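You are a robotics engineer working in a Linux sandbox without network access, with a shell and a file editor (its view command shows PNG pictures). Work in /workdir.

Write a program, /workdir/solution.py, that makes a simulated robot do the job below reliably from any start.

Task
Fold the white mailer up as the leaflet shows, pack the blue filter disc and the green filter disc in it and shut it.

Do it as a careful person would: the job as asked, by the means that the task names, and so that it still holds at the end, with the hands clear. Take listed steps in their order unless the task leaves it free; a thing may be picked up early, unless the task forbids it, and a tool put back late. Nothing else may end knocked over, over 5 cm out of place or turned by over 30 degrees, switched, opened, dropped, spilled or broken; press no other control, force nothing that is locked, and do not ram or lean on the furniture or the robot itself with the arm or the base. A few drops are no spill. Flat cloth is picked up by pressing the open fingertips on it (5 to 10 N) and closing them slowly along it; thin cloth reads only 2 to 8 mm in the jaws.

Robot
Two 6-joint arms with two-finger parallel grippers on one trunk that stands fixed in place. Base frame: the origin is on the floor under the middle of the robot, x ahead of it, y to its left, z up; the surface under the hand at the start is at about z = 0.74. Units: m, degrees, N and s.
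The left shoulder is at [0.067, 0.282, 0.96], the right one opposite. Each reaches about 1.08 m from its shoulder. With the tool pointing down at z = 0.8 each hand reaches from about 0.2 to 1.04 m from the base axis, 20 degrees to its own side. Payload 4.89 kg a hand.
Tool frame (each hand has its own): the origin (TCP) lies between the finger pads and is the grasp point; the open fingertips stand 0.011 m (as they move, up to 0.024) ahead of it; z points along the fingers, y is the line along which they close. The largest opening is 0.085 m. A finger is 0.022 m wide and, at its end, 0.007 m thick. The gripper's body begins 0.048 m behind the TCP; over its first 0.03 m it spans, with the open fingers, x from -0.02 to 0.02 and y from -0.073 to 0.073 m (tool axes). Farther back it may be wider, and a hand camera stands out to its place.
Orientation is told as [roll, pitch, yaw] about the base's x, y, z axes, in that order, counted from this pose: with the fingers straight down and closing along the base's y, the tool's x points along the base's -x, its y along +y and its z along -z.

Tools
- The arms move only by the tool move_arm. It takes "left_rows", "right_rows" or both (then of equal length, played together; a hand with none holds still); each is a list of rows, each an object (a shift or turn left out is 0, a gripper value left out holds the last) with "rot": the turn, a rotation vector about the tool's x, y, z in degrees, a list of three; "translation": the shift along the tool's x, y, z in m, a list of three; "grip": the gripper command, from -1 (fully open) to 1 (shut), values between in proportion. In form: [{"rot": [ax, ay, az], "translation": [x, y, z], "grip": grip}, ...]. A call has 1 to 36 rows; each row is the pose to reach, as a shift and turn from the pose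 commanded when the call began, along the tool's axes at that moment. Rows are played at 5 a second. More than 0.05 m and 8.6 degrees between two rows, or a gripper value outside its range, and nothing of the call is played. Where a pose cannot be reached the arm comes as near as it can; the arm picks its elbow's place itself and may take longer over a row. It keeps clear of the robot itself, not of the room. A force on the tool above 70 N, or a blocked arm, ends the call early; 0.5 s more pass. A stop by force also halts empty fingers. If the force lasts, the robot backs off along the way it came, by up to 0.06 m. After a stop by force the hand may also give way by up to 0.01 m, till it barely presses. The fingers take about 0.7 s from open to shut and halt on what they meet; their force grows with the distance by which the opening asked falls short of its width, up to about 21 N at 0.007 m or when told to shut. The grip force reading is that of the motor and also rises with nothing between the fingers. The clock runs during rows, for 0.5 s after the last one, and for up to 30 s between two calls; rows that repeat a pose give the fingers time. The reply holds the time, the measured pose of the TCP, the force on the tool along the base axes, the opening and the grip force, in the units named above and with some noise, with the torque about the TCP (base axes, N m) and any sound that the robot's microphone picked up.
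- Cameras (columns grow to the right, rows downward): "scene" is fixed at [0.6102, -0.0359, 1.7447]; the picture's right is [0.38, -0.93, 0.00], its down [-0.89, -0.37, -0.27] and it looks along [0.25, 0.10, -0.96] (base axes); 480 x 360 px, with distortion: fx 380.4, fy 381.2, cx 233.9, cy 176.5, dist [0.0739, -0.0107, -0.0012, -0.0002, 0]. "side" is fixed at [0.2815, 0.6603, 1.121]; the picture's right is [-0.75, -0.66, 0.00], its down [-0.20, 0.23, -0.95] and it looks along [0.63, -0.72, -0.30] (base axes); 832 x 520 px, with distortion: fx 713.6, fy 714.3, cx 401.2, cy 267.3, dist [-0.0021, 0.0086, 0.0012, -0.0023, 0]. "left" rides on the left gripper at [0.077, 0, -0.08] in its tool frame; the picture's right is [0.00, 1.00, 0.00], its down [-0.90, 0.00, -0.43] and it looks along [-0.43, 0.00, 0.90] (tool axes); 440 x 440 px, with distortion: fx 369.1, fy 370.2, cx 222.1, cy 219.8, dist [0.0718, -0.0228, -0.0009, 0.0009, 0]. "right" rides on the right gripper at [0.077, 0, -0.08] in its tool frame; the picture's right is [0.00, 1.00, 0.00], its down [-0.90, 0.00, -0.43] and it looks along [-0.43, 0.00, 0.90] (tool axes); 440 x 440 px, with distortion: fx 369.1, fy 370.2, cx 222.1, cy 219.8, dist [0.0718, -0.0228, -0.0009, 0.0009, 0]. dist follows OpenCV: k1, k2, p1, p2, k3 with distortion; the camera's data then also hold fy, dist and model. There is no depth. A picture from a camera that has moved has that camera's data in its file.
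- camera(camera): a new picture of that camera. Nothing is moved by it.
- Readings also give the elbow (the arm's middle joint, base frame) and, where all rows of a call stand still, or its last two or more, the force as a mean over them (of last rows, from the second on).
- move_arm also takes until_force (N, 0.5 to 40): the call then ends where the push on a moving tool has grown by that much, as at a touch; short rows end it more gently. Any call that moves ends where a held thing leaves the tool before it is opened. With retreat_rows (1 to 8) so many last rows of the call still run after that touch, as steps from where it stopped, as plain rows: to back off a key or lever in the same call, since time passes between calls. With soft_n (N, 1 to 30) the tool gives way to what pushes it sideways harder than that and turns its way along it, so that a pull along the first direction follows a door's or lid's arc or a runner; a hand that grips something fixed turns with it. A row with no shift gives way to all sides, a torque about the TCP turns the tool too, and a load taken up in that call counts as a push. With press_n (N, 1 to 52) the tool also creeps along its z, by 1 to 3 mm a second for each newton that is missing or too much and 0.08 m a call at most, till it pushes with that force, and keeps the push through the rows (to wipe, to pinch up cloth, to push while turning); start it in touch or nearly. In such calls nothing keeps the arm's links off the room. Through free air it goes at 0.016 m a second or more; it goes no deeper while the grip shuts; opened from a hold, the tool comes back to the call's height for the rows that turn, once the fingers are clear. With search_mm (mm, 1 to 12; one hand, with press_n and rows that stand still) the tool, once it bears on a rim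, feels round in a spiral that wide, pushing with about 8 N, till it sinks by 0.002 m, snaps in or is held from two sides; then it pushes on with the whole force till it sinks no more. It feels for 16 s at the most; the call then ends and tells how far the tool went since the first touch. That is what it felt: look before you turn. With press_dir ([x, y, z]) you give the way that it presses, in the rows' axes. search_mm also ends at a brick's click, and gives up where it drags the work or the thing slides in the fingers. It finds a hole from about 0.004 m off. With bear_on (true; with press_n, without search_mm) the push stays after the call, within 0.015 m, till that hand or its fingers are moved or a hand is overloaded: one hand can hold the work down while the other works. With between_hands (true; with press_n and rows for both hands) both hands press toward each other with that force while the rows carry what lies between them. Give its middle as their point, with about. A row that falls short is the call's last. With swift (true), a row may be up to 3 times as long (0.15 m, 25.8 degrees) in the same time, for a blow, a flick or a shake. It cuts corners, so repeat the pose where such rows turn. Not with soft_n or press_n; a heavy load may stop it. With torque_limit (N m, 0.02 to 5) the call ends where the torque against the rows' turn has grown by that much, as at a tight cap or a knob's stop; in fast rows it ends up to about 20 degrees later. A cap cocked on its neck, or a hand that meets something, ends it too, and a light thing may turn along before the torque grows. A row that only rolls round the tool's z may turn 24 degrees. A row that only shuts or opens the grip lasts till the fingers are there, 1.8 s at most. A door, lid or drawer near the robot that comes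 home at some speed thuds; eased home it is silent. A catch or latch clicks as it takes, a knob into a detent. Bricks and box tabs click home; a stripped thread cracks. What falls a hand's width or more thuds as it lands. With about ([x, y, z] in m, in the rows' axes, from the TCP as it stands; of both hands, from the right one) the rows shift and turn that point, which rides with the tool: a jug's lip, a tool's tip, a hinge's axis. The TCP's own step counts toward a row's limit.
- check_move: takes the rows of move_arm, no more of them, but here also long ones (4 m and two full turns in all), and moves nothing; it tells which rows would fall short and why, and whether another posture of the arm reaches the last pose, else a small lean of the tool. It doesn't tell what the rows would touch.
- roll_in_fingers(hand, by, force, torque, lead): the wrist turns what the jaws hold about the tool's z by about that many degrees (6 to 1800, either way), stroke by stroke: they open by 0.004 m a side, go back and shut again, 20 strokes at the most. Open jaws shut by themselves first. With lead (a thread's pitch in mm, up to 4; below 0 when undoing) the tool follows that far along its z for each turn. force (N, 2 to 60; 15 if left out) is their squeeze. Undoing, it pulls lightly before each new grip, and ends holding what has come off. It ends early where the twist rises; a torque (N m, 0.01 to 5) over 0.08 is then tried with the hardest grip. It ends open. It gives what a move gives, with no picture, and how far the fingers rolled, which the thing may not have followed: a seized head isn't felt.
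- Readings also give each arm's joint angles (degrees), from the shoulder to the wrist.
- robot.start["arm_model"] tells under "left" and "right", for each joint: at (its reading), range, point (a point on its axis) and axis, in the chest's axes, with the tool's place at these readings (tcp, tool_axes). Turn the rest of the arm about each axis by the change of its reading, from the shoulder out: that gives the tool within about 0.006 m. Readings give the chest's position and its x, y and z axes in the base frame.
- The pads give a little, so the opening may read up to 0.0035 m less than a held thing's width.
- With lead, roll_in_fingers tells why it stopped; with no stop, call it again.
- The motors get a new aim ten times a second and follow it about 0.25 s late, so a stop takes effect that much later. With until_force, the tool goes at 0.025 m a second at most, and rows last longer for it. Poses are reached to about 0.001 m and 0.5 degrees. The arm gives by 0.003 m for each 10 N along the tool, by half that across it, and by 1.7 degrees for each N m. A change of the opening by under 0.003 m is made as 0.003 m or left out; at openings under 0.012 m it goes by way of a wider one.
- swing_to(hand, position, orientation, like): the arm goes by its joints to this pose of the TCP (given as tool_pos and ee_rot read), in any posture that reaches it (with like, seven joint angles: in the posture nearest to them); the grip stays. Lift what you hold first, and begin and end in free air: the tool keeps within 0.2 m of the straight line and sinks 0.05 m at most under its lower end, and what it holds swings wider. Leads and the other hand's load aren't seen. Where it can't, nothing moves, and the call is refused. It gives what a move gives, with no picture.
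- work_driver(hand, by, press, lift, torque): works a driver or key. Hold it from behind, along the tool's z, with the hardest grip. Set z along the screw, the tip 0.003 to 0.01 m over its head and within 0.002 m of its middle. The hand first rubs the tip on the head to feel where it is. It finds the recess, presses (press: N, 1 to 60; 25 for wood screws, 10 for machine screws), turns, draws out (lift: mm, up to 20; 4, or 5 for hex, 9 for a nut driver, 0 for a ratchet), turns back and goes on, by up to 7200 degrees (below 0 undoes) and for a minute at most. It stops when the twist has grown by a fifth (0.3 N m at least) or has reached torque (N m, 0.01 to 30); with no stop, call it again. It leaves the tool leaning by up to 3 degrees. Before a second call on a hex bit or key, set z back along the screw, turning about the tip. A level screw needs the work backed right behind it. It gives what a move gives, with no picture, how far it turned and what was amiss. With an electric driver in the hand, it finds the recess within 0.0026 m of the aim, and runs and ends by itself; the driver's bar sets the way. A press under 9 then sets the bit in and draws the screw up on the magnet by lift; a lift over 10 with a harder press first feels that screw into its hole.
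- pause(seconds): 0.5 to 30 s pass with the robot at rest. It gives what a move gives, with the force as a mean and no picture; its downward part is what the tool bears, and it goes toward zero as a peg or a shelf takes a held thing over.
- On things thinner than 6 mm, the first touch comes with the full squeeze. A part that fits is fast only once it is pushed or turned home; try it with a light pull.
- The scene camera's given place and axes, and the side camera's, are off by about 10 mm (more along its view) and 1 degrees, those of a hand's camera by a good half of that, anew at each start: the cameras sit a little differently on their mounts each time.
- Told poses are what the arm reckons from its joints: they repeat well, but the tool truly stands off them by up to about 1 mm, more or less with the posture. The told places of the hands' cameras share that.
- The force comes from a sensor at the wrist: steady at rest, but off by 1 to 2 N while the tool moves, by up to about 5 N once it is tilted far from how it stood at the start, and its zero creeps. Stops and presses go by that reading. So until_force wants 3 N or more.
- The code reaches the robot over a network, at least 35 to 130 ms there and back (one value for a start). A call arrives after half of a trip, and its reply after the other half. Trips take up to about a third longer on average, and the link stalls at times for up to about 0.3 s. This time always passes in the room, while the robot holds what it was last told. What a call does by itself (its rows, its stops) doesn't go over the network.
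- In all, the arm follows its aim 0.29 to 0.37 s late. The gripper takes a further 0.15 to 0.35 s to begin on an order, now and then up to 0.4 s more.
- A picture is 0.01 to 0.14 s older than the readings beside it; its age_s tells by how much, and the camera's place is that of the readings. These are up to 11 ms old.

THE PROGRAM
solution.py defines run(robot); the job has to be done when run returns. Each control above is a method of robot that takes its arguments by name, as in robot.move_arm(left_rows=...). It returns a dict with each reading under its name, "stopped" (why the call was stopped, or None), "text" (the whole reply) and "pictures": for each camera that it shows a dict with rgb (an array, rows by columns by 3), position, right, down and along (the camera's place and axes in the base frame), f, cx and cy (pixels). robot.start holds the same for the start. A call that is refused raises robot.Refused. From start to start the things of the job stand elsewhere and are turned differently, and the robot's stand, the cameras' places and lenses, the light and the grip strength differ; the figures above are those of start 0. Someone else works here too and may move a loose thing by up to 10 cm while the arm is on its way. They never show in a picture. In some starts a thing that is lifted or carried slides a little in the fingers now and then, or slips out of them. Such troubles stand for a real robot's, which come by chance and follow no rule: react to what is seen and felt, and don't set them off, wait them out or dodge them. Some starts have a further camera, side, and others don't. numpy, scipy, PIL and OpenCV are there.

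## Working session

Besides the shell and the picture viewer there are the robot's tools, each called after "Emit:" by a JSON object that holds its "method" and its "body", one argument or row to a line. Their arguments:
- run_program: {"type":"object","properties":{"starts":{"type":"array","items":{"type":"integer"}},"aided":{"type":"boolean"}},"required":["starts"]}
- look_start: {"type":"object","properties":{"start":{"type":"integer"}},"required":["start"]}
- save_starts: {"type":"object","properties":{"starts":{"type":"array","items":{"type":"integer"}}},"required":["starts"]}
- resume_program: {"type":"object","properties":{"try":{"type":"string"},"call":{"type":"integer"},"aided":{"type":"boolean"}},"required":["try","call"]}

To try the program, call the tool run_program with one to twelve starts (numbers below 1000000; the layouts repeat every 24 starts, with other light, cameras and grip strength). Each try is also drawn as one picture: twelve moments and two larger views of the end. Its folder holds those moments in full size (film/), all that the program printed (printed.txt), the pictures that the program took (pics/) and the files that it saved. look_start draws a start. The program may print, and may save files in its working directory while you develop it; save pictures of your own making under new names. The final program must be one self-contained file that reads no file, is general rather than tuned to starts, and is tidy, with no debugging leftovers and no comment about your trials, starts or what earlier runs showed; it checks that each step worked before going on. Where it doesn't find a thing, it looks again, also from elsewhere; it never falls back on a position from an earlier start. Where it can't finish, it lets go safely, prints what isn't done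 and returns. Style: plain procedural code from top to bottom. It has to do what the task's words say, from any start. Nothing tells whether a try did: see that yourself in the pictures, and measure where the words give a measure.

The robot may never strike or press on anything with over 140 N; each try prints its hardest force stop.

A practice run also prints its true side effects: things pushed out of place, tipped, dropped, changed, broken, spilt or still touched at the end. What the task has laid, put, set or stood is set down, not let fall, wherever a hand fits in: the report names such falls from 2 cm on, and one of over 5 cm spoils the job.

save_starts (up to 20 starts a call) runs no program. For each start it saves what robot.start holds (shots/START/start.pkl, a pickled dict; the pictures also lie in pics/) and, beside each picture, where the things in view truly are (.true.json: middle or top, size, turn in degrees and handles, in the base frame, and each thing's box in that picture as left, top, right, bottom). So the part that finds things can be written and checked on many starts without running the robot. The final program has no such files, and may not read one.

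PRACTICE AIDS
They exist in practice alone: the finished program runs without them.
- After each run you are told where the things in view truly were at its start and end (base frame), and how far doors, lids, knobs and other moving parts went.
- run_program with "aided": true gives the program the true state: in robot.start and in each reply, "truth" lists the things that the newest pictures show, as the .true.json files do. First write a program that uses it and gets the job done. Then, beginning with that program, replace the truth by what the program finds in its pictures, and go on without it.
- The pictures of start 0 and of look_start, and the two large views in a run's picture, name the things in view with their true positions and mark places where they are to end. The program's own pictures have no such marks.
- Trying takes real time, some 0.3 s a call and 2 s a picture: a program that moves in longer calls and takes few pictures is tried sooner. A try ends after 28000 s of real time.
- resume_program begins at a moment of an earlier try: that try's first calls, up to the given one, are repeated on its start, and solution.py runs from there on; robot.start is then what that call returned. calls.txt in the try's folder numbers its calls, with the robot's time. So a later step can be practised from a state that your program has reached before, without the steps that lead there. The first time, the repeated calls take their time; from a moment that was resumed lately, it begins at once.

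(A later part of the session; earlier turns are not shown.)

```bash
cd /workdir; ls; ls dev runs; wc -l dev/*.py; cat dev/lib1.py
```

```text
dev
m1.py
m2.py
pics
runs
shots
solution.py
start0
dev:
e1.py
e2.py
e3.py
e4.py
e5.py
e6.py
e7.py
e8.py
kin.py
lib0.py
lib1.py
mont.py
r2.py
r3.py
r4.py
rect.py
sim.py
st0.py
st1.py
st2.py
st3.py
t1.py
t2.py
t3.py
t4.py
t5.py
t6.py
t7.py
v.sh

runs:
003_start0
004_start4
005_start4
006_start4
007_start4
008_start4
009_start4
010_start4
011_start4
012_start4
013_start4
014_start22
015_start0
015_start22
015_start4
016_start22
016_start4
017_start22
017_start4
018_start4
019_start4
   14 dev/e1.py
   15 dev/e2.py
   26 dev/e3.py
   23 dev/e4.py
   15 dev/e5.py
   26 dev/e6.py
   22 dev/e7.py
   17 dev/e8.py
   55 dev/kin.py
  112 dev/lib0.py
  116 dev/lib1.py
   10 dev/mont.py
   22 dev/r2.py
   16 dev/r3.py
   17 dev/r4.py
   17 dev/rect.py
  204 dev/sim.py
   61 dev/st0.py
   76 dev/st1.py
   33 dev/st2.py
   23 dev/st3.py
   12 dev/t1.py
    5 dev/t2.py
    7 dev/t3.py
   13 dev/t4.py
   11 dev/t5.py
    5 dev/t6.py
    9 dev/t7.py
  982 total
import numpy as np, cv2
from scipy.spatial.transform import Rotation as Rot
np.set_printoptions(precision=1,suppress=True,linewidth=200)
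R0 = np.diag([-1.0, 1.0, -1.0])
S = {}
TIP=24.0
L,Rr='left','right'
def rpy(r,p,y): return Rot.from_euler('xyz',[r,p,y],degrees=True).as_matrix()@R0
def rot(axis,deg):
    a=np.array(axis,float); return Rot.from_rotvec(a/np.linalg.norm(a)*deg,degrees=True).as_matrix()
X,Y,Z=np.eye(3)
def begin(robot):
    S['robot']=robot; S['last']=robot.start; S['cmd']={}; S['gap']={}
    for h in ('left','right'):
        S['cmd'][h]=measured(h); S['gap'][h]=1000*robot.start[h+'_gripper_width']
def measured(h):
    r=S['last']; return np.array(r[h+'_tool_pos'],float), rpy(*r[h+'_ee_rot'])
def force(h): return np.array(S['last'][h+'_wrist_force'])
def play(paths,step=40,turn=8.4,**kw):
    hs=list(paths); n=max(len(paths[h]) for h in hs); dense={h:[] for h in hs}; prev={h:S['cmd'][h] for h in hs}
    for i in range(n):
        k=1; dd={}
        for h in hs:
            p,R,g=paths[h][min(i,len(paths[h])-1)]; p0,Ra=prev[h]
            rv=Rot.from_matrix(Ra.T@R).as_rotvec(degrees=True); d=np.array(p)-p0; dd[h]=(d,rv,g)
            k=max(k,int(np.ceil(max(np.linalg.norm(d)*1000/step,np.linalg.norm(rv)/turn)-1e-6)))
        for h in hs:
            p0,Ra=prev[h]; d,rv,g=dd[h]
            for j in range(1,k+1): dense[h].append((p0+d*j/k,Ra@Rot.from_rotvec(rv*j/k,degrees=True).as_matrix(),g))
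            prev[h]=dense[h][-1][:2]
    N=len(dense[hs[0]]); a=0
    while a<N:
        args={}
        for h in hs:
            p0,Ra=S['cmd'][h]; rows=[]
            for p,R,g in dense[h][a:a+36]:
                row={'rot':[float(v) for v in Rot.from_matrix(Ra.T@R).as_rotvec(degrees=True)],'translation':[float(v) for v in Ra.T@(p-p0)]}
                if g is not None: row['grip']=float(np.clip(1-g/42.5,-1,1)); S['gap'][h]=g
                rows.append(row)
            args[h+'_rows']=rows
        r=S['robot'].move_arm(**args,**kw); S['last']=r
        extra=[l[:150] for l in r['text'].split('\n') if l and not l.startswith(('time','left_','right_','chest','left joints','right joints','stops so'))]
        if extra and not (r['stopped'] and 'until_force' in kw): log('   NOTE',extra)
        for k in r:
            if 'sound' in k or 'heard' in k: log('   SOUND',k,r[k])
        bad=False
        for h in hs:
            want=dense[h][a:a+36][-1][:2]; got=measured(h)
            e=(got[0]-want[0])*1000; ea=np.degrees(Rot.from_matrix(want[1].T@got[1]).magnitude())
            if S.get('resid'): log('      resid',h,e,round(ea,1),force(h))
            if not r['stopped'] and 'press_n' not in kw and (np.linalg.norm(e)>20 or ea>6): log('   SHORT',h,e,round(ea,1)); bad=True
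            S['cmd'][h]=got
        if r['stopped'] and 'left the tool' in r['stopped']:
            k=a+int(r['stopped'].split('row ')[1].split()[0])
            return play({h:dense[h][max(a,k-2):] for h in hs},step=50,turn=8.5,**kw)
        if r['stopped'] or bad: return r
        if a+36<N: return play({h:dense[h][a+36:] for h in hs},step=49,turn=8.5,**kw)
        a+=36
    return r
def log(*a):
    if 'hull' in vars(S['robot']): print(*a)
    else: print(*a,file=open('log.txt','a'))
def go(h,*poses,**kw): return play({h:list(poses)},**kw)
def TT(r=None): return {t['name'].replace('white mailer ','').replace('white ',''):t for t in (r or S['last']).get('truth',[])}
def truth(cam='scene'):
    r=S['robot'].camera(camera=cam); S['last']=r; return TT(r)
def short(n): return ''.join(w[0] for w in n.split()).upper()
def show(T=None,tag=''):
    T=T or TT(); m=T.get('mailer')
    log(tag,'|',('%s %.1f %d'%(inM(m['centre']),m['yaw'],m['tilt'])) if m else None,' '.join('%s=%.0f'%(short(n),t['now']) for n,t in sorted(T.items()) if 'now' in t and abs(t['now'])>1.5))
def frame_from_truth(T):
    m=T['mailer']; a=np.radians(m['yaw']); c=np.array(m['centre'])
    ref={'left outer wall':(-83.2,0),'right outer wall':(83.2,0),'front wall':(0,-51.5),'back wall':(0,51.5)}
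    A=[(0,0)];B=[c[:2]]
    if all(abs(t['now'])<3 for t in T.values() if 'now' in t):
        ref.update({'left inner wall':(-153,0),'right inner wall':(153,0),'left wall top':(-146.3,0),'right wall top':(146.3,0),'lid':(0,114.5),'tuck flap':(0,214.1)})
    for n,v in ref.items():
        if n in T: A.append(v); B.append(T[n]['pivot'][:2])
    A=np.array(A)/1000;B=np.array(B)
    if len(A)>3:
        a0=A-A.mean(0); b0=B-B.mean(0)
        a=np.arctan2((a0[:,0]*b0[:,1]-a0[:,1]*b0[:,0]).sum(),(a0*b0).sum())
    R=rot(Z,np.degrees(a)); o=(B-A@R[:2,:2].T).mean(0)
    S['M']=(np.array([o[0],o[1],0.74]),R)
def W(x,y,z):
    o,R=S['M']; return o+R@np.array([x,y,z])/1000
def inM(p):
    o,R=S['M']; return np.round(R.T@(np.array(p)-o)*1000,1)
def ori(cam_deg,lean_deg=0,lean_dir=0):
    """fingers down, camera toward cam_deg (mailer frame), body leaning toward lean_dir"""
    Rd=rot(Z,cam_deg+180)@R0
    d=rot(Z,lean_dir)@X
    return S['M'][1]@rot(np.cross(Z,d),lean_deg)@Rd
def ahead(g): return np.sqrt(57.5**2-(g/2-5.7)**2)-33.0
def tip(p,R,g=0,off=(0,0,0)):
    """pose with the middle of the fingertips (+ off, tool axes, mm) at p; g = gap in mm"""
    return (W(*p)-R@(np.array(off,float)+[0,0,ahead(g)])/1000,R,g)
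def tipnow(h,off=(0,0,0)):
    p,R=measured(h); return inM(p+R@(np.array(off,float)+[0,0,ahead(S['gap'][h])])/1000)
def fM(h): return np.round(S['M'][1].T@force(h),1)
def here(h,g=None): return S['cmd'][h]+(g,)
def rel(h,d,g=None): return (S['cmd'][h][0]+S['M'][1]@np.array(d)/1000,S['cmd'][h][1],g)
def ang(n): return TT().get(n,{}).get('now')
def bear(h,n=25,rows=8):
    return go(h,*[here(h)]*rows,press_n=n,bear_on=True,press_dir=[float(v) for v in S['cmd'][h][1].T@(-Z)])
def cs(a): a=np.radians(a); return np.cos(a),np.sin(a)
def back(a,r,x,t=1.5):
    c,s=cs(a); return (x,51.5+r*c+t*s,1.5+r*s-t*c)
def front(a,r,x,t=1.5):
    c,s=cs(a); return (x,-51.5-r*c-t*s,1.5+r*s-t*c)
def rep(h,tag,o=(0,0,0)):
    show(tag='%s t=%.0f %s %s'%(tag,S['last']['time'],tipnow(h,o),fM(h)))
    rb=S['robot']
    if 'hull' in vars(rb):
        rb.snap(str(tag))
        if rb.hits: print('      hits',{'/'.join(k):float(v) for k,v in rb.hits.items()}); rb.hits={}
```

```bash
cd /workdir/dev; cat st0.py st1.py e8.py t7.py
```

```text
CENTROID=np.array([0,53.0])
PINS={'front':((134.0,-60.5),-45),'back':((134.0,60.5),45),'flap':((73.6,213.5),35)}
PAIRS=[((s,'front'),(-s,k)) for s in (1,-1) for k in ('back','flap')]
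SHOULDER={L:np.array([0.06,0.42]),Rr:np.array([0.06,-0.42])}
def set_frame(x,y,yaw): S['M']=(np.array([x,y,0.74]),rot(Z,yaw))
def get_frame():
    o,R=S['M']; return np.array([o[0],o[1],np.degrees(np.arctan2(R[1,0],R[0,0]))])
def world(): set_frame(0,0,0)
def wrap(a): return (a+180)%360-180
def pin(h,corner,out=0,z=0.8):
    s,kind=corner; (x,y),face=PINS[kind]; face=face if s>0 else 180-face; c,n=cs(face); k=1 if h==L else -1
    return tip((s*x+out*c,y+out*n,z),ori(face+90*k,6,face),85,(0,42.5*k,0))
def reach(h,pose): return np.linalg.norm((pose[0]-0.242*pose[1][:,2])[:2]-SHOULDER[h])
def centroid(f): return f[:2]+rot(Z,f[2])[:2,:2]@CENTROID/1000
def with_centroid(c,yaw): return np.array([*(c-rot(Z,yaw)[:2,:2]@CENTROID/1000),yaw])
def stroke_path(now,goal,turn):
    mid=np.array([S['edge']+0.135,goal[1]]); c0=centroid(now); last=abs(wrap(goal[2]-now[2]-turn))<0.01
    if last and abs(turn)<20: mid=centroid(goal)+[abs(turn)*0.002,0]
    n=int(max(abs(turn)/5,np.linalg.norm(mid-c0)/0.015))+1
    path=[with_centroid(c0+(mid-c0)*min(1,1.5*i/n if abs(turn)>=20 else i/n),now[2]+turn*i/n) for i in range(n+1)]
    if last: path.append(np.array([goal[0],goal[1],now[2]+turn]))
    return path
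def plan_stroke(now,goal):
    need=wrap(goal[2]-now[2]); best=None
    for pair in PAIRS:
        set_frame(*now); pair=sorted(pair,key=lambda c:-pin(L,c)[0][1])
        for part in np.linspace(1,0,19):
            path=stroke_path(now,goal,need*part); bad=0; spare=1
            for i,f in enumerate(path):
                set_frame(*f); a,b=[pin(h,c,20 if i==0 else 6) for h,c in zip((L,Rr),pair)]
                spare=min(spare,0.915-max(reach(L,a),reach(Rr,b)),a[0][1]-b[0][1]-0.13,min(a[0][0],b[0][0])-S['edge']+0.05)
            score=part+10*min(spare,0.004)+30*min(spare,0)
            if best is None or score>best[0]: best=(score,pair,path,spare)
            if spare>0.004: break
    set_frame(*now); return best[1:]
def cage(pair,path):
    set_frame(*path[0]); hands=dict(zip((L,Rr),pair))
    play({h:[pin(h,c,24,90)] for h,c in hands.items()})
    play({h:[pin(h,c,24,10),pin(h,c,24)] for h,c in hands.items()},step=25)
    rows={h:[pin(h,c,16),pin(h,c,9),pin(h,c,4),pin(h,c)] for h,c in hands.items()}
    for f in path[1:]+[path[-1]]*2:
        set_frame(*f)
        for h,c in hands.items(): rows[h].append(pin(h,c))
    play(rows,step=16); rep(L,'caged'); log('   ',fM(L),fM(Rr))
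    play({h:[pin(h,c,5),pin(h,c,8,25),pin(h,c,12,90)] for h,c in hands.items()})
def find_edge(h,y,guess):
    world(); R=ori(180,20,180); o=(-11,0,0); x=guess*1000-35
    go(h,tip((x,y,120),R,0,o),tip((x,y,-12),R,0,o))
    for k in range(4):
        r=go(h,tip((x+120,y,-12),R,0,o),step=5,until_force=6); f=fM(h); log('edge',h,tipnow(h,o),f,r['time'])
        go(h,rel(h,(4,0,0)),rel(h,(4,0,0))); e=tipnow(h,o)[0]; log('  push',e,fM(h))
        if f[0]-fM(h)[0]>4: break
    go(h,rel(h,(-20,0,0)),rel(h,(-20,0,160)))
    return e/1000
def lay_square(locate):
    goal=np.array([S['edge']+0.028,0.07,-90])
    for k in range(6):
        now=locate()
        if k and np.all(np.abs([*(now-goal)[:2],wrap(now[2]-goal[2])])<[.004,.01,1.5]): break
        pair,path,spare=plan_stroke(now,goal); log('stroke',pair,now*[1000,1000,1],path[-1]*[1000,1000,1],round(spare,3))
        cage(pair,path)
def HAND(s): return L if s<0 else Rr
def mo(s,cam,lean=0,d=0):
    """orientation written for the left side (s=-1), mirrored for the right"""
    return ori(cam,lean,d) if s<0 else ori(180-cam,lean,180-d)
def mp(s,x,y,z): return (-s*x,y,z)
def edge_y(x):
    """y of the table's edge in the mailer's frame at this x"""
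    o,R=S['M']; return ((S['edge']-o[0])*1000-R[0,0]*x)/R[0,1]
def lift(h,dz=40,g=None): go(h,rel(h,(0,0,dz),g),step=25)
def raise_walls():
    Rh=ori(-90); R=ori(-90,70,180)
    play({Rr:[tip((25,-82,90),Rh),tip((25,-82,10),Rh)],L:[tip((-120,238,110),R),tip((-105,238,45),R)]})
    go(Rr,tip((25,-80,-13),Rh),step=6); rep(Rr,'seesaw')
    go(L,tip((-45,238,42),R),step=20); rep(L,'under')
    go(Rr,tip((25,-82,14),Rh),step=5); rep(Rr,'let')
    go(Rr,tip((25,-70,30),Rh),tip((25,-5,30),Rh),step=25); go(Rr,tip((25,-5,5),Rh),step=6); bear(Rr,30,6); rep(Rr,'hold')
    go(L,*[tip(back(a,187,-45,13),R) for a in range(20,91,10)],step=35); rep(L,'80')
    go(L,*[tip(back(a,187,-45,13),R) for a in range(80,29,-10)],tip((-130,200,110),R),step=40); rep(L,'off')
    R=ori(-90,45,-90)
    go(L,tip((-150,60,170),ori(-90,30,180)),tip((-110,-140,110),R),tip((-50,-150,30),R),tip((-50,-150,-20),R),tip((-50,-108,-30),R)); rep(L,'under')
    go(L,*[tip(front(a,46,-50,13),R) for a in range(0,100,10)],step=15); rep(L,90)
    go(L,*[tip(front(a,46,-50,13),R) for a in (70,50,35)],tip((-70,-130,60),R),tip((-110,-110,130),R),step=30); rep(L,'off')
    lift(Rr)
def hold_side(s,n=35):
    h=HAND(s); R=mo(s,180,15,180)
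    go(h,tip(mp(s,-165,0,110),R),tip(mp(s,-165,5,30),R)); go(h,tip(mp(s,-165,5,7),R),step=10); bear(h,n,7); rep(h,'hold')
def crease_back(top=160):
    R=ori(-90,70,180)
    go(L,tip((-150,60,170),ori(-90,30,180)),tip((-140,215,120),R),tip(back(22,187,-110,13),R),tip(back(22,187,-45,13),R)); rep(L,'under')
    go(L,*[tip(back(a,187,-45,13),R) for a in range(30,131,10)],step=35); rep(L,'130')
    R=ori(-120,40,150)
    go(L,tip(back(128,150,-45,13),ori(-100,60,165)),tip(back(126,100,-45,13),R),tip(back(124,54,-30,11),R),step=15); rep(L,'slid')
    R=ori(-120,25,150)
    for y,z in ((24,46),(20,40),(17,33),(15,27),(13,21),(12,16)): go(L,tip((-30,y,z),R),step=6); rep(L,top)
    R=ori(-120,45,150)
    go(L,*[tip(back(a,r,x,14),R) for a,r,x in((140,48,-40),(115,48,-50),(90,50,-70),(70,70,-110))],tip((-170,110,110),R),step=25); rep(L,'off')
def crease_front(top=160):
    R=ori(-90,45,-90); x=45
    go(L,tip((-170,20,150),ori(-90,20,180)),tip((-90,-140,110),R),tip((x,-130,50),R),tip(front(30,54,x,14),R)); rep(L,'under')
    go(L,*[tip(front(a,r,x,t),R) for a,r,t in ((50,55,14),(70,55,13),(90,54,12),(110,53,11),(122,52,10))],step=12); rep(L,120)
    for y,z in ((-26,46),(-22,40),(-19,34),(-17,28),(-15,22),(-14,17),(-13,13)): go(L,tip((x,y,z),R),step=6); rep(L,top)
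    go(L,*[tip(front(a,46,x,14),R) for a in (140,115,90,75)],tip((-60,-120,100),R),step=25); rep(L,'off')
def hold_front(s):
    h=HAND(s); R=mo(s,180,15,180)
    go(h,tip(mp(s,-62,-56,120),R,45),tip(mp(s,-45,-54,80),R,45),tip(mp(s,-42,-52,32),R,45),step=30)
    go(h,*[tip(mp(s,-42,-51.5,32),R,g) for g in (30,15,0)]); go(h,rel(h,(0,0,-2.5))); rep(h,'grip')
def free_front(s):
    h=HAND(s); go(h,*[here(h,40)]*2); go(h,rel(h,(s*15,0,90)),step=30)
def ear(s,k):
    """k=1 back ear, -1 front ear"""
    h=HAND(s); R=mo(s,-90,55,180)
    def P(x,y,z=11): return tip(mp(s,x,k*y,z),R)
    go(h,P(-150,110,110),P(-125,112,50),P(-100,104,14)); rep(h,'behind')
    go(h,P(-98,80),P(-101,55),P(-99,35),step=12); rep(h,'30')
    go(h,P(-86,22),P(-70,19),step=10); rep(h,'100')
    go(h,P(-57,23),P(-50,29),P(-49,34),step=6); rep(h,'160')
    go(h,*[here(h)]*4)
    go(h,P(-52,24),P(-72,16),P(-92,14,14),P(-125,14,40),P(-150,10,90),step=25); rep(h,'off')
def side(a,r,t=1.5):
    c,s=cs(a); return (-83.2-r*c-t*s,1.5+r*s-t*c)
def side_wall(s):
    h=HAND(s); e=edge_y(s*195)
    def P(x,y,z,lean,g=0):   # inner finger's pad at x,z
        R=mo(s,-90,lean,-90); d=R.T@S['M'][1]@np.array([-s,0,0])
        return tip(mp(s,x,y,z),R,g,(0,np.sign(d[1])*g/2,0))
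    y=e-4-11*np.cos(np.radians(55))
    go(h,P(-195,-100,70,55),P(-195,-90,-22,55),P(-195,y,-24,55)); rep(h,'under')
    go(h,P(-195,y,14,55),P(-192,-25,22,55),step=10); rep(h,'up')
    go(h,*[P(side(a,108,9)[0],-25,side(a,108,9)[1],55) for a in range(30,91,10)],step=20); rep(h,90)
    go(h,P(-72,-20,110,48),P(-55,-14,104,40),step=10); rep(h,'45')
    go(h,P(-42,-10,88,35,20),P(-38,-8,72,28,45),step=10); rep(h,'90')
    go(h,P(-38,-5,55,22,65),step=8); rep(h,'120')
    go(h,P(-40,0,28,15,62),step=8); rep(h,'140')
    R=mo(s,-90,15,-90)
    for x,z,g in ((-74,26,50),(-77,25,38),(-79,24,26),(-80,24,16),(-80,24,8)): go(h,tip(mp(s,x,0,z),R,g)); rep(h,'hem')
    go(h,*[tip(mp(s,-80,0,28),R,40)]*3); go(h,tip(mp(s,-80,-20,100),R,40),step=15); rep(h,'off')
def locate():
    frame_from_truth(truth()); f=get_frame(); log('at',f*[1000,1000,1]); return f
def away(h):
    s=1 if h==L else -1; M=S['M']; p,R=S['cmd'][h]; world()
    go(h,(np.array([p[0],p[1],max(p[2],0.88)]),R,None),(np.array([S['edge']+.02,0.05+s*0.28,0.95]),rpy(0,0,0),0)); S['M']=M
STEPS=[lambda:(raise_walls(),locate()),
 lambda:(hold_side(1),crease_back(),locate()),
 lambda:(crease_front(),lift(Rr),away(L),locate()),
 lambda:(go(Rr,rel(Rr,(0,0,90))),hold_front(1),ear(-1,1),ear(-1,-1),free_front(1),away(Rr),locate()),
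 lambda:(go(L,rel(L,(0,0,60))),hold_front(-1),ear(1,1),ear(1,-1),locate()),
 lambda:(side_wall(1),free_front(-1),away(L),locate()),
 lambda:(hold_front(1),side_wall(-1),free_front(1),locate(),show(tag='end'))]
def run(robot):
    begin(robot); T=TT(robot.start)
    S['edge']=find_edge(L,330,0.6)
    lay_square(locate)
    for i,f in enumerate(STEPS): log('STEP',i,S['last']['time']); f()
import sys,mujoco,pickle,os; from sim import Robot
for f in ('lib1','st1','st0','e8'): exec(open(f+'.py').read())
a,b=int(sys.argv[1]),int(sys.argv[2])
if a==0: rb=Robot(mu_pad=.55,o=(.648,.07),discs=((.95,.45),(.95,-.45))); begin(rb); S['edge']=.62; frame_from_truth(TT())
else: S.update(pickle.load(open(f'/tmp/s{a}.pkl','rb'))); rb=S['robot']
rb.view=eval(sys.argv[3]) if len(sys.argv)>3 else (-30,25); rb.frames=[]
for i in range(a,b):
    STEPS[i](); F=rb.frames; rb.frames=[]; pickle.dump(S,open(f'/tmp/s{i+1}.pkl','wb')); rb.frames=F
rb.film(n=12)
```

View /workdir/start0/pics/000_scene.png

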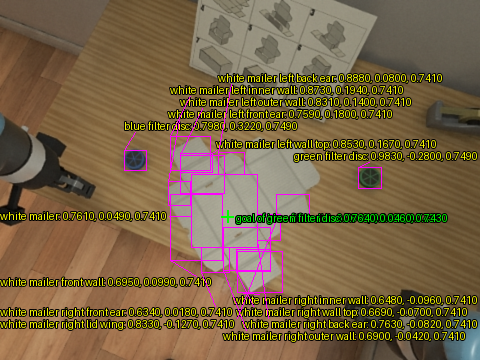

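```bash
cd /workdir/dev; time python3 t7.py 3 7 2>&1 | tail -70; ls ../pics
```

```text
30 t=73 [-100.4   36.3   11.6] [-4.   6.   0.8] | [ -7.3 -10.    6.1] -79.7 10 BW=102 FW=98 LBE=-8 LFE=-23 RBE=-22 RFE=-23
      hits {'left_back_ear/leftfolb': 0.6}
100 t=75 [-70.5  18.7  11.2] [-5.5  5.9  0.9] | [ -2.2 -17.4  15.9] -76.2 33 BW=83 FW=119 LFE=-23 RBE=-22 RFE=-23
      hits {'left_back_ear/leftinna': 7.5, 'lid/rightdrvb': 0.9, 'rightwrist/right_lid_wing': 1.4}
160 t=77 [-48.3  33.3  11. ] [-3.2  1.8  1.5] | [  0.3 -14.8  15.5] -79.4 32 BW=83 FW=118 LBE=-12 LFE=-23 LOW=4 RBE=-22 RFE=-23
      hits {'rightwrist/right_lid_wing': 3.2, 'right_lid_wing/rightdrvb': 0.9, 'left_back_ear/leftinna': 8.2, 'left_outer_wall/leftinna': 4.3, 'rightbody/right_lid_wing': 0.3, 'back_wall/leftinna': 7.2}
off t=80 [-149.1    9.    89.4] [-0. -0.  0.] | [  0.7 -10.3  18.2] -85.4 30 BW=82 FW=119 LBE=-2 LFE=-23 RBE=-22 RFE=-23
      hits {'back_wall/leftinna': 6.8, 'rightwrist/right_lid_wing': 1.6, 'right_lid_wing/rightdrvb': 1.3, 'rightbody/right_lid_wing': 0.7, 'left_back_ear/leftinna': 6.9}
behind t=82 [-100. -104.   14.] [ 0.  0. -0.] | [ 1.8 -1.6  9. ] -90.4 13 BW=91 FW=103 LBE=-12 LFE=-23 RBE=-22 RFE=-23
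      hits {'rightbody/right_lid_wing': 0.5, 'rightwrist/lid': 0.4}
30 t=84 [-99.4 -35.8  11.6] [-0.6 -3.7  2. ] | [9.  5.7 6. ] -100.2 7 BW=90 FW=99 LBE=-12 LFE=12 RBE=-22 RFE=-23
      hits {'left_front_ear/leftfolb': 1.2}
100 t=85 [-71.3 -18.9  11.1] [-4.3 -3.6  1.4] | [22.7 10.5  4.3] -112.9 4 BW=90 FW=99 LBE=-12 LFE=2 RBE=-22 RFE=-23
160 t=87 [-48.7 -34.2  10.5] [-3.9 -4.7  0. ] | [18.7  9.6  5.3] -109.2 6 BW=90 FW=100 LBE=-12 LFE=4 RBE=-22 RFE=-23
off t=90 [-148.9   -9.2   89.6] [-0.  0.  0.] | [ 1.2 -0.6  7. ] -90.6 8 BW=90 FW=98 LBE=-12 LFE=6 RBE=-22 RFE=-23
at [647.5  68.4 -90.7]
grip t=101 [-42.  -51.5  30. ] [ 0.1 -0.2  1.2] | [-0.  -0.3  4.1] -90.7 5 BW=90 FW=95 LBE=-12 LFE=6 RBE=-22 RFE=-23
behind t=103 [100. 104.  14.] [-0. -0. -0.] | [-0.  -0.3  4.2] -90.7 5 BW=90 FW=95 LBE=-12 LFE=6 RBE=-22 RFE=-23
30 t=105 [100.6  36.3  11.7] [4.4 6.2 0.9] | [  6.9 -10.    6.6] -101.4 10 BW=101 FW=98 LBE=-12 LFE=6 RBE=-8 RFE=-23
100 t=107 [78.  19.2 14.4] [26.2  9.7  6.4] | [-13.1 -27.6  11.7] -99.6 23 BW=81 FW=130 LBE=-12 LFE=-7 L=-5 RBE=-4 RFE=-23 ROW=3 RWT=2
      hits {'right_back_ear/rightinnb': 10.5, 'left_lid_wing/leftdrva': 1.7, 'lid/leftdrva': 3.5}
160 t=108 [39.7 33.3  7.4] [-0.2  2.2  0.9] | [-14.4 -13.7  14.3] -101.1 37 BW=73 FW=124 LBE=-12 LFE=-2 RBE=-7 RFE=-23
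      hits {'lid/leftdrva': 3.0, 'right_back_ear/rightinnb': 13.0, 'right_outer_wall/rightinnb': 7.8}
off t=112 [149.8   9.2  89.6] [ 0. -0.  0.] | [-18.1 -13.   18.3] -93.0 38 BW=67 FW=128 LBE=-12 LFE=-6 RBE=-7 RFE=-23 ROW=3
      hits {'lid/leftdrva': 1.9, 'leftwrist/left_lid_wing': 0.3, 'right_outer_wall/rightinnb': 5.1, 'back_wall/leftdrva': 1.0}
behind t=114 [ 100. -104.   14.] [-0.  0. -0.] | [-17.4  -6.8  13.2] -91.1 28 BW=77 FW=118 LBE=-12 LFE=2 RBE=-7 RFE=-23
      hits {'leftwrist/left_lid_wing': 0.3, 'leftwrist/tuck_flap': 0.2}
30 t=116 [101.1 -38.2  14. ] [  3.7 -14.5   9.1] | [-23.1  -1.3  13.4] -80.8 24 BW=78 FW=116 LBE=-12 RBE=-7 RFE=2
      hits {'leftwrist/tuck_flap': 0.3}
100 t=117 [ 73.8 -16.5  10.4] [15.9 -5.2  4.1] | [-34.1   2.4  10.5] -70.8 16 BW=79 FW=110 LBE=-12 LFE=2 RBE=-7 RFE=24 ROW=-8
160 t=119 [ 44.6 -33.9   8.8] [ 3.8 -3.9 -0.1] | [-32.4   1.7  13.3] -70.2 21 BW=79 FW=114 LBE=-12 LFE=2 RBE=-7 RFE=4 ROW=-2
off t=122 [148.9  -9.3  89.6] [0. 0. 0.] | [-18.5  -5.2  12.7] -90.6 25 BW=80 FW=115 LBE=-12 RBE=-7 RFE=3
      hits {'leftwrist/tuck_flap': 0.1}
at [642.6  87.  -90.6]
under t=125 [195.  -31.6 -24.1] [ 0.  -2.2 -1.2] | [-0.7  1.6 12.9] -89.7 24 BW=81 FW=114 LBE=-12 RBE=-7 RFE=2
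up t=127 [192.2 -25.   21.6] [ 1.  -2.8 -2.8] | [-3.3  5.1 11.8] -85.6 18 BW=79 FW=109 LBE=-12 RBE=-7 RFE=2 RIW=14 RWT=34
90 t=129 [ 92.  -24.3 110.1] [-0. -0.  0.] | [-0.2  0.8 11.9] -90.6 23 BW=80 FW=113 LBE=-12 RBE=-7 RFE=3 RWT=33
45 t=130 [ 55.2 -14.4 104.2] [ 1.8 -1.3  0.3] | [-0.3  0.9 11.9] -90.6 23 BW=80 FW=113 LBE=-12 RBE=-7 RFE=3 RWT=33
90 t=131 [61.5 -9.2 74.6] [ 9.6 -3.6  7.2] | [-1.6 -0.2 13. ] -90.7 27 BW=78 FW=117 LBE=-12 RBE=-7 RWT=33
      hits {'leftbox/rightcpla': 18.3, 'leftwrist/tuck_flap': 0.1}
120 t=133 [71.4 -4.6 54.6] [10.1 -2.8  5.5] | [-1.8  0.2 12.5] -90.7 25 BW=78 FW=116 LBE=-12 RBE=-7 RWT=33
      hits {'leftbox/rightcpla': 19.0}
140 t=134 [70.5  1.  25.8] [-0.  -0.1  0. ] | [-0.3  1.2 11.1] -90.9 21 BW=76 FW=111 LBE=-12 LFE=2 RBE=-7 RWT=33
      hits {'rightbox/lid': 0.1, 'rightbox/right_lid_wing': 0.3, 'leftbox/rightcpla': 14.9}
hem t=134 [74.  0. 26.] [-0.  -0.1 -0. ] | [-0.3  1.2 11.1] -90.9 22 BW=77 FW=112 LBE=-12 LFE=2 RBE=-7 RWT=33
hem t=135 [77.  0. 25.] [-0. -0. -0.] | [-0.3  1.3 11.1] -90.8 22 BW=77 FW=112 LBE=-12 LFE=2 RBE=-7 RWT=33
hem t=136 [79.  0. 24.] [-0. -0. -0.] | [-0.3  1.3 11.1] -90.8 21 BW=77 FW=111 LBE=-12 LFE=2 RBE=-7 RWT=33
      hits {'rightbox/right_lid_wing': 0.1}
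hem t=136 [80.  0. 24.] [-0. -0. -0.] | [-0.3  1.3 11. ] -90.8 21 BW=78 FW=111 LBE=-12 RBE=-7 RWT=33
hem t=137 [80.  0. 24.] [-0. -0. -0.] | [-0.3  1.4 11. ] -90.8 21 BW=78 FW=111 LBE=-12 RBE=-7 RWT=33
      hits {'rightbox/right_lid_wing': 0.0}
off t=139 [ 80. -20. 100.] [-0. -0.  0.] | [-0.3  1.4 11. ] -90.8 21 BW=80 FW=111 LBE=-12 RBE=-7 RWT=33
      hits {'rightbox/right_lid_wing': 0.1}
at [646.4  87.2 -91. ]
grip t=149 [ 42.1 -51.5  30. ] [ 0.2 -0.2  1.2] | [ 0.  -0.2  3.6] -91.0 5 BW=77 FW=95 LBE=-12 LFE=6 RBE=-7 RFE=5 RWT=33
under t=152 [-195.  -40.  -24.] [-0.  0. -0.] | [ 0.  -0.2  3.6] -91.0 5 BW=77 FW=95 LBE=-12 LFE=6 RBE=-7 RFE=5 RWT=33
up t=154 [-192.3  -25.8   21.9] [-1.4 -2.9 -1.6] | [1.3 3.3 4.1] -93.6 2 BW=76 FW=91 LBE=-12 LFE=6 LIW=14 LOW=2 LWT=26 RBE=-7 RFE=5 RWT=33
90 t=156 [-91.9 -24.2 109.7] [ 0. -0.  0.] | [-0.7 -0.1  4.6] -91.1 5 BW=77 FW=95 LBE=-12 LFE=6 LWT=32 RBE=-7 RFE=5 RWT=33
45 t=157 [-55. -14. 104.] [ 0.  0. -0.] | [-0.7 -0.2  4.3] -91.0 4 BW=77 FW=94 LBE=-12 LFE=6 LWT=32 RBE=-7 RFE=5 RWT=33
90 t=158 [-60.5  -8.   72. ] [-0.  0. -0.] | [-0.7 -0.3  4. ] -90.9 4 BW=77 FW=94 LBE=-12 LFE=6 LWT=32 RBE=-7 RFE=5 RWT=33
120 t=159 [-70.5  -5.   55. ] [-0.  0. -0.] | [-0.7 -0.3  3.7] -90.9 4 BW=77 FW=94 LBE=-12 LFE=6 LWT=32 RBE=-7 RFE=5 RWT=33
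140 t=160 [-71.  -0.  28.] [-0.  0. -0.] | [-0.6 -0.3  3.4] -90.9 4 BW=77 FW=94 LBE=-12 LFE=6 LWT=32 RBE=-7 RFE=5 RWT=33
hem t=161 [-74.   0.  26.] [-0. -0.  0.] | [-0.6 -0.2  3.3] -90.9 4 BW=77 FW=94 LBE=-12 LFE=6 LWT=32 RBE=-7 RFE=5 RWT=33
hem t=162 [-77.  -0.  25.] [-0. -0.  0.] | [-0.5 -0.2  3.2] -90.9 3 BW=77 FW=93 LBE=-12 LFE=6 LWT=32 RBE=-7 RFE=5 RWT=33
hem t=162 [-79.  -0.  24.] [-0. -0.  0.] | [-0.5 -0.2  3.2] -90.9 3 BW=77 FW=93 LBE=-12 LFE=6 LWT=32 RBE=-7 RFE=5 RWT=33
hem t=163 [-80.  -0.  24.] [-0. -0.  0.] | [-0.5 -0.2  3.2] -90.9 3 BW=77 FW=93 LBE=-12 LFE=6 LWT=32 RBE=-7 RFE=5 RWT=33
hem t=163 [-80.  -0.  24.] [ 0. -0.  0.] | [-0.5 -0.2  3.2] -90.9 3 BW=77 FW=93 LBE=-12 LFE=6 LWT=32 RBE=-7 RFE=5 RWT=33
off t=166 [-80. -20. 100.] [ 0. -0.  0.] | [-0.5 -0.2  3.1] -90.9 3 BW=77 FW=93 LBE=-12 LFE=6 LWT=32 RBE=-7 RFE=5 RWT=33
at [646.4  87.7 -90.9]
end | [-0.   0.   1.6] -90.9 0 BW=76 FW=91 LBE=-12 LFE=6 LWT=32 RBE=-7 RFE=5 RWT=33
a.png
b.png
m0.png
m1.png
real	0m18.728s
user	0m18.584s
sys	0m0.105s
```

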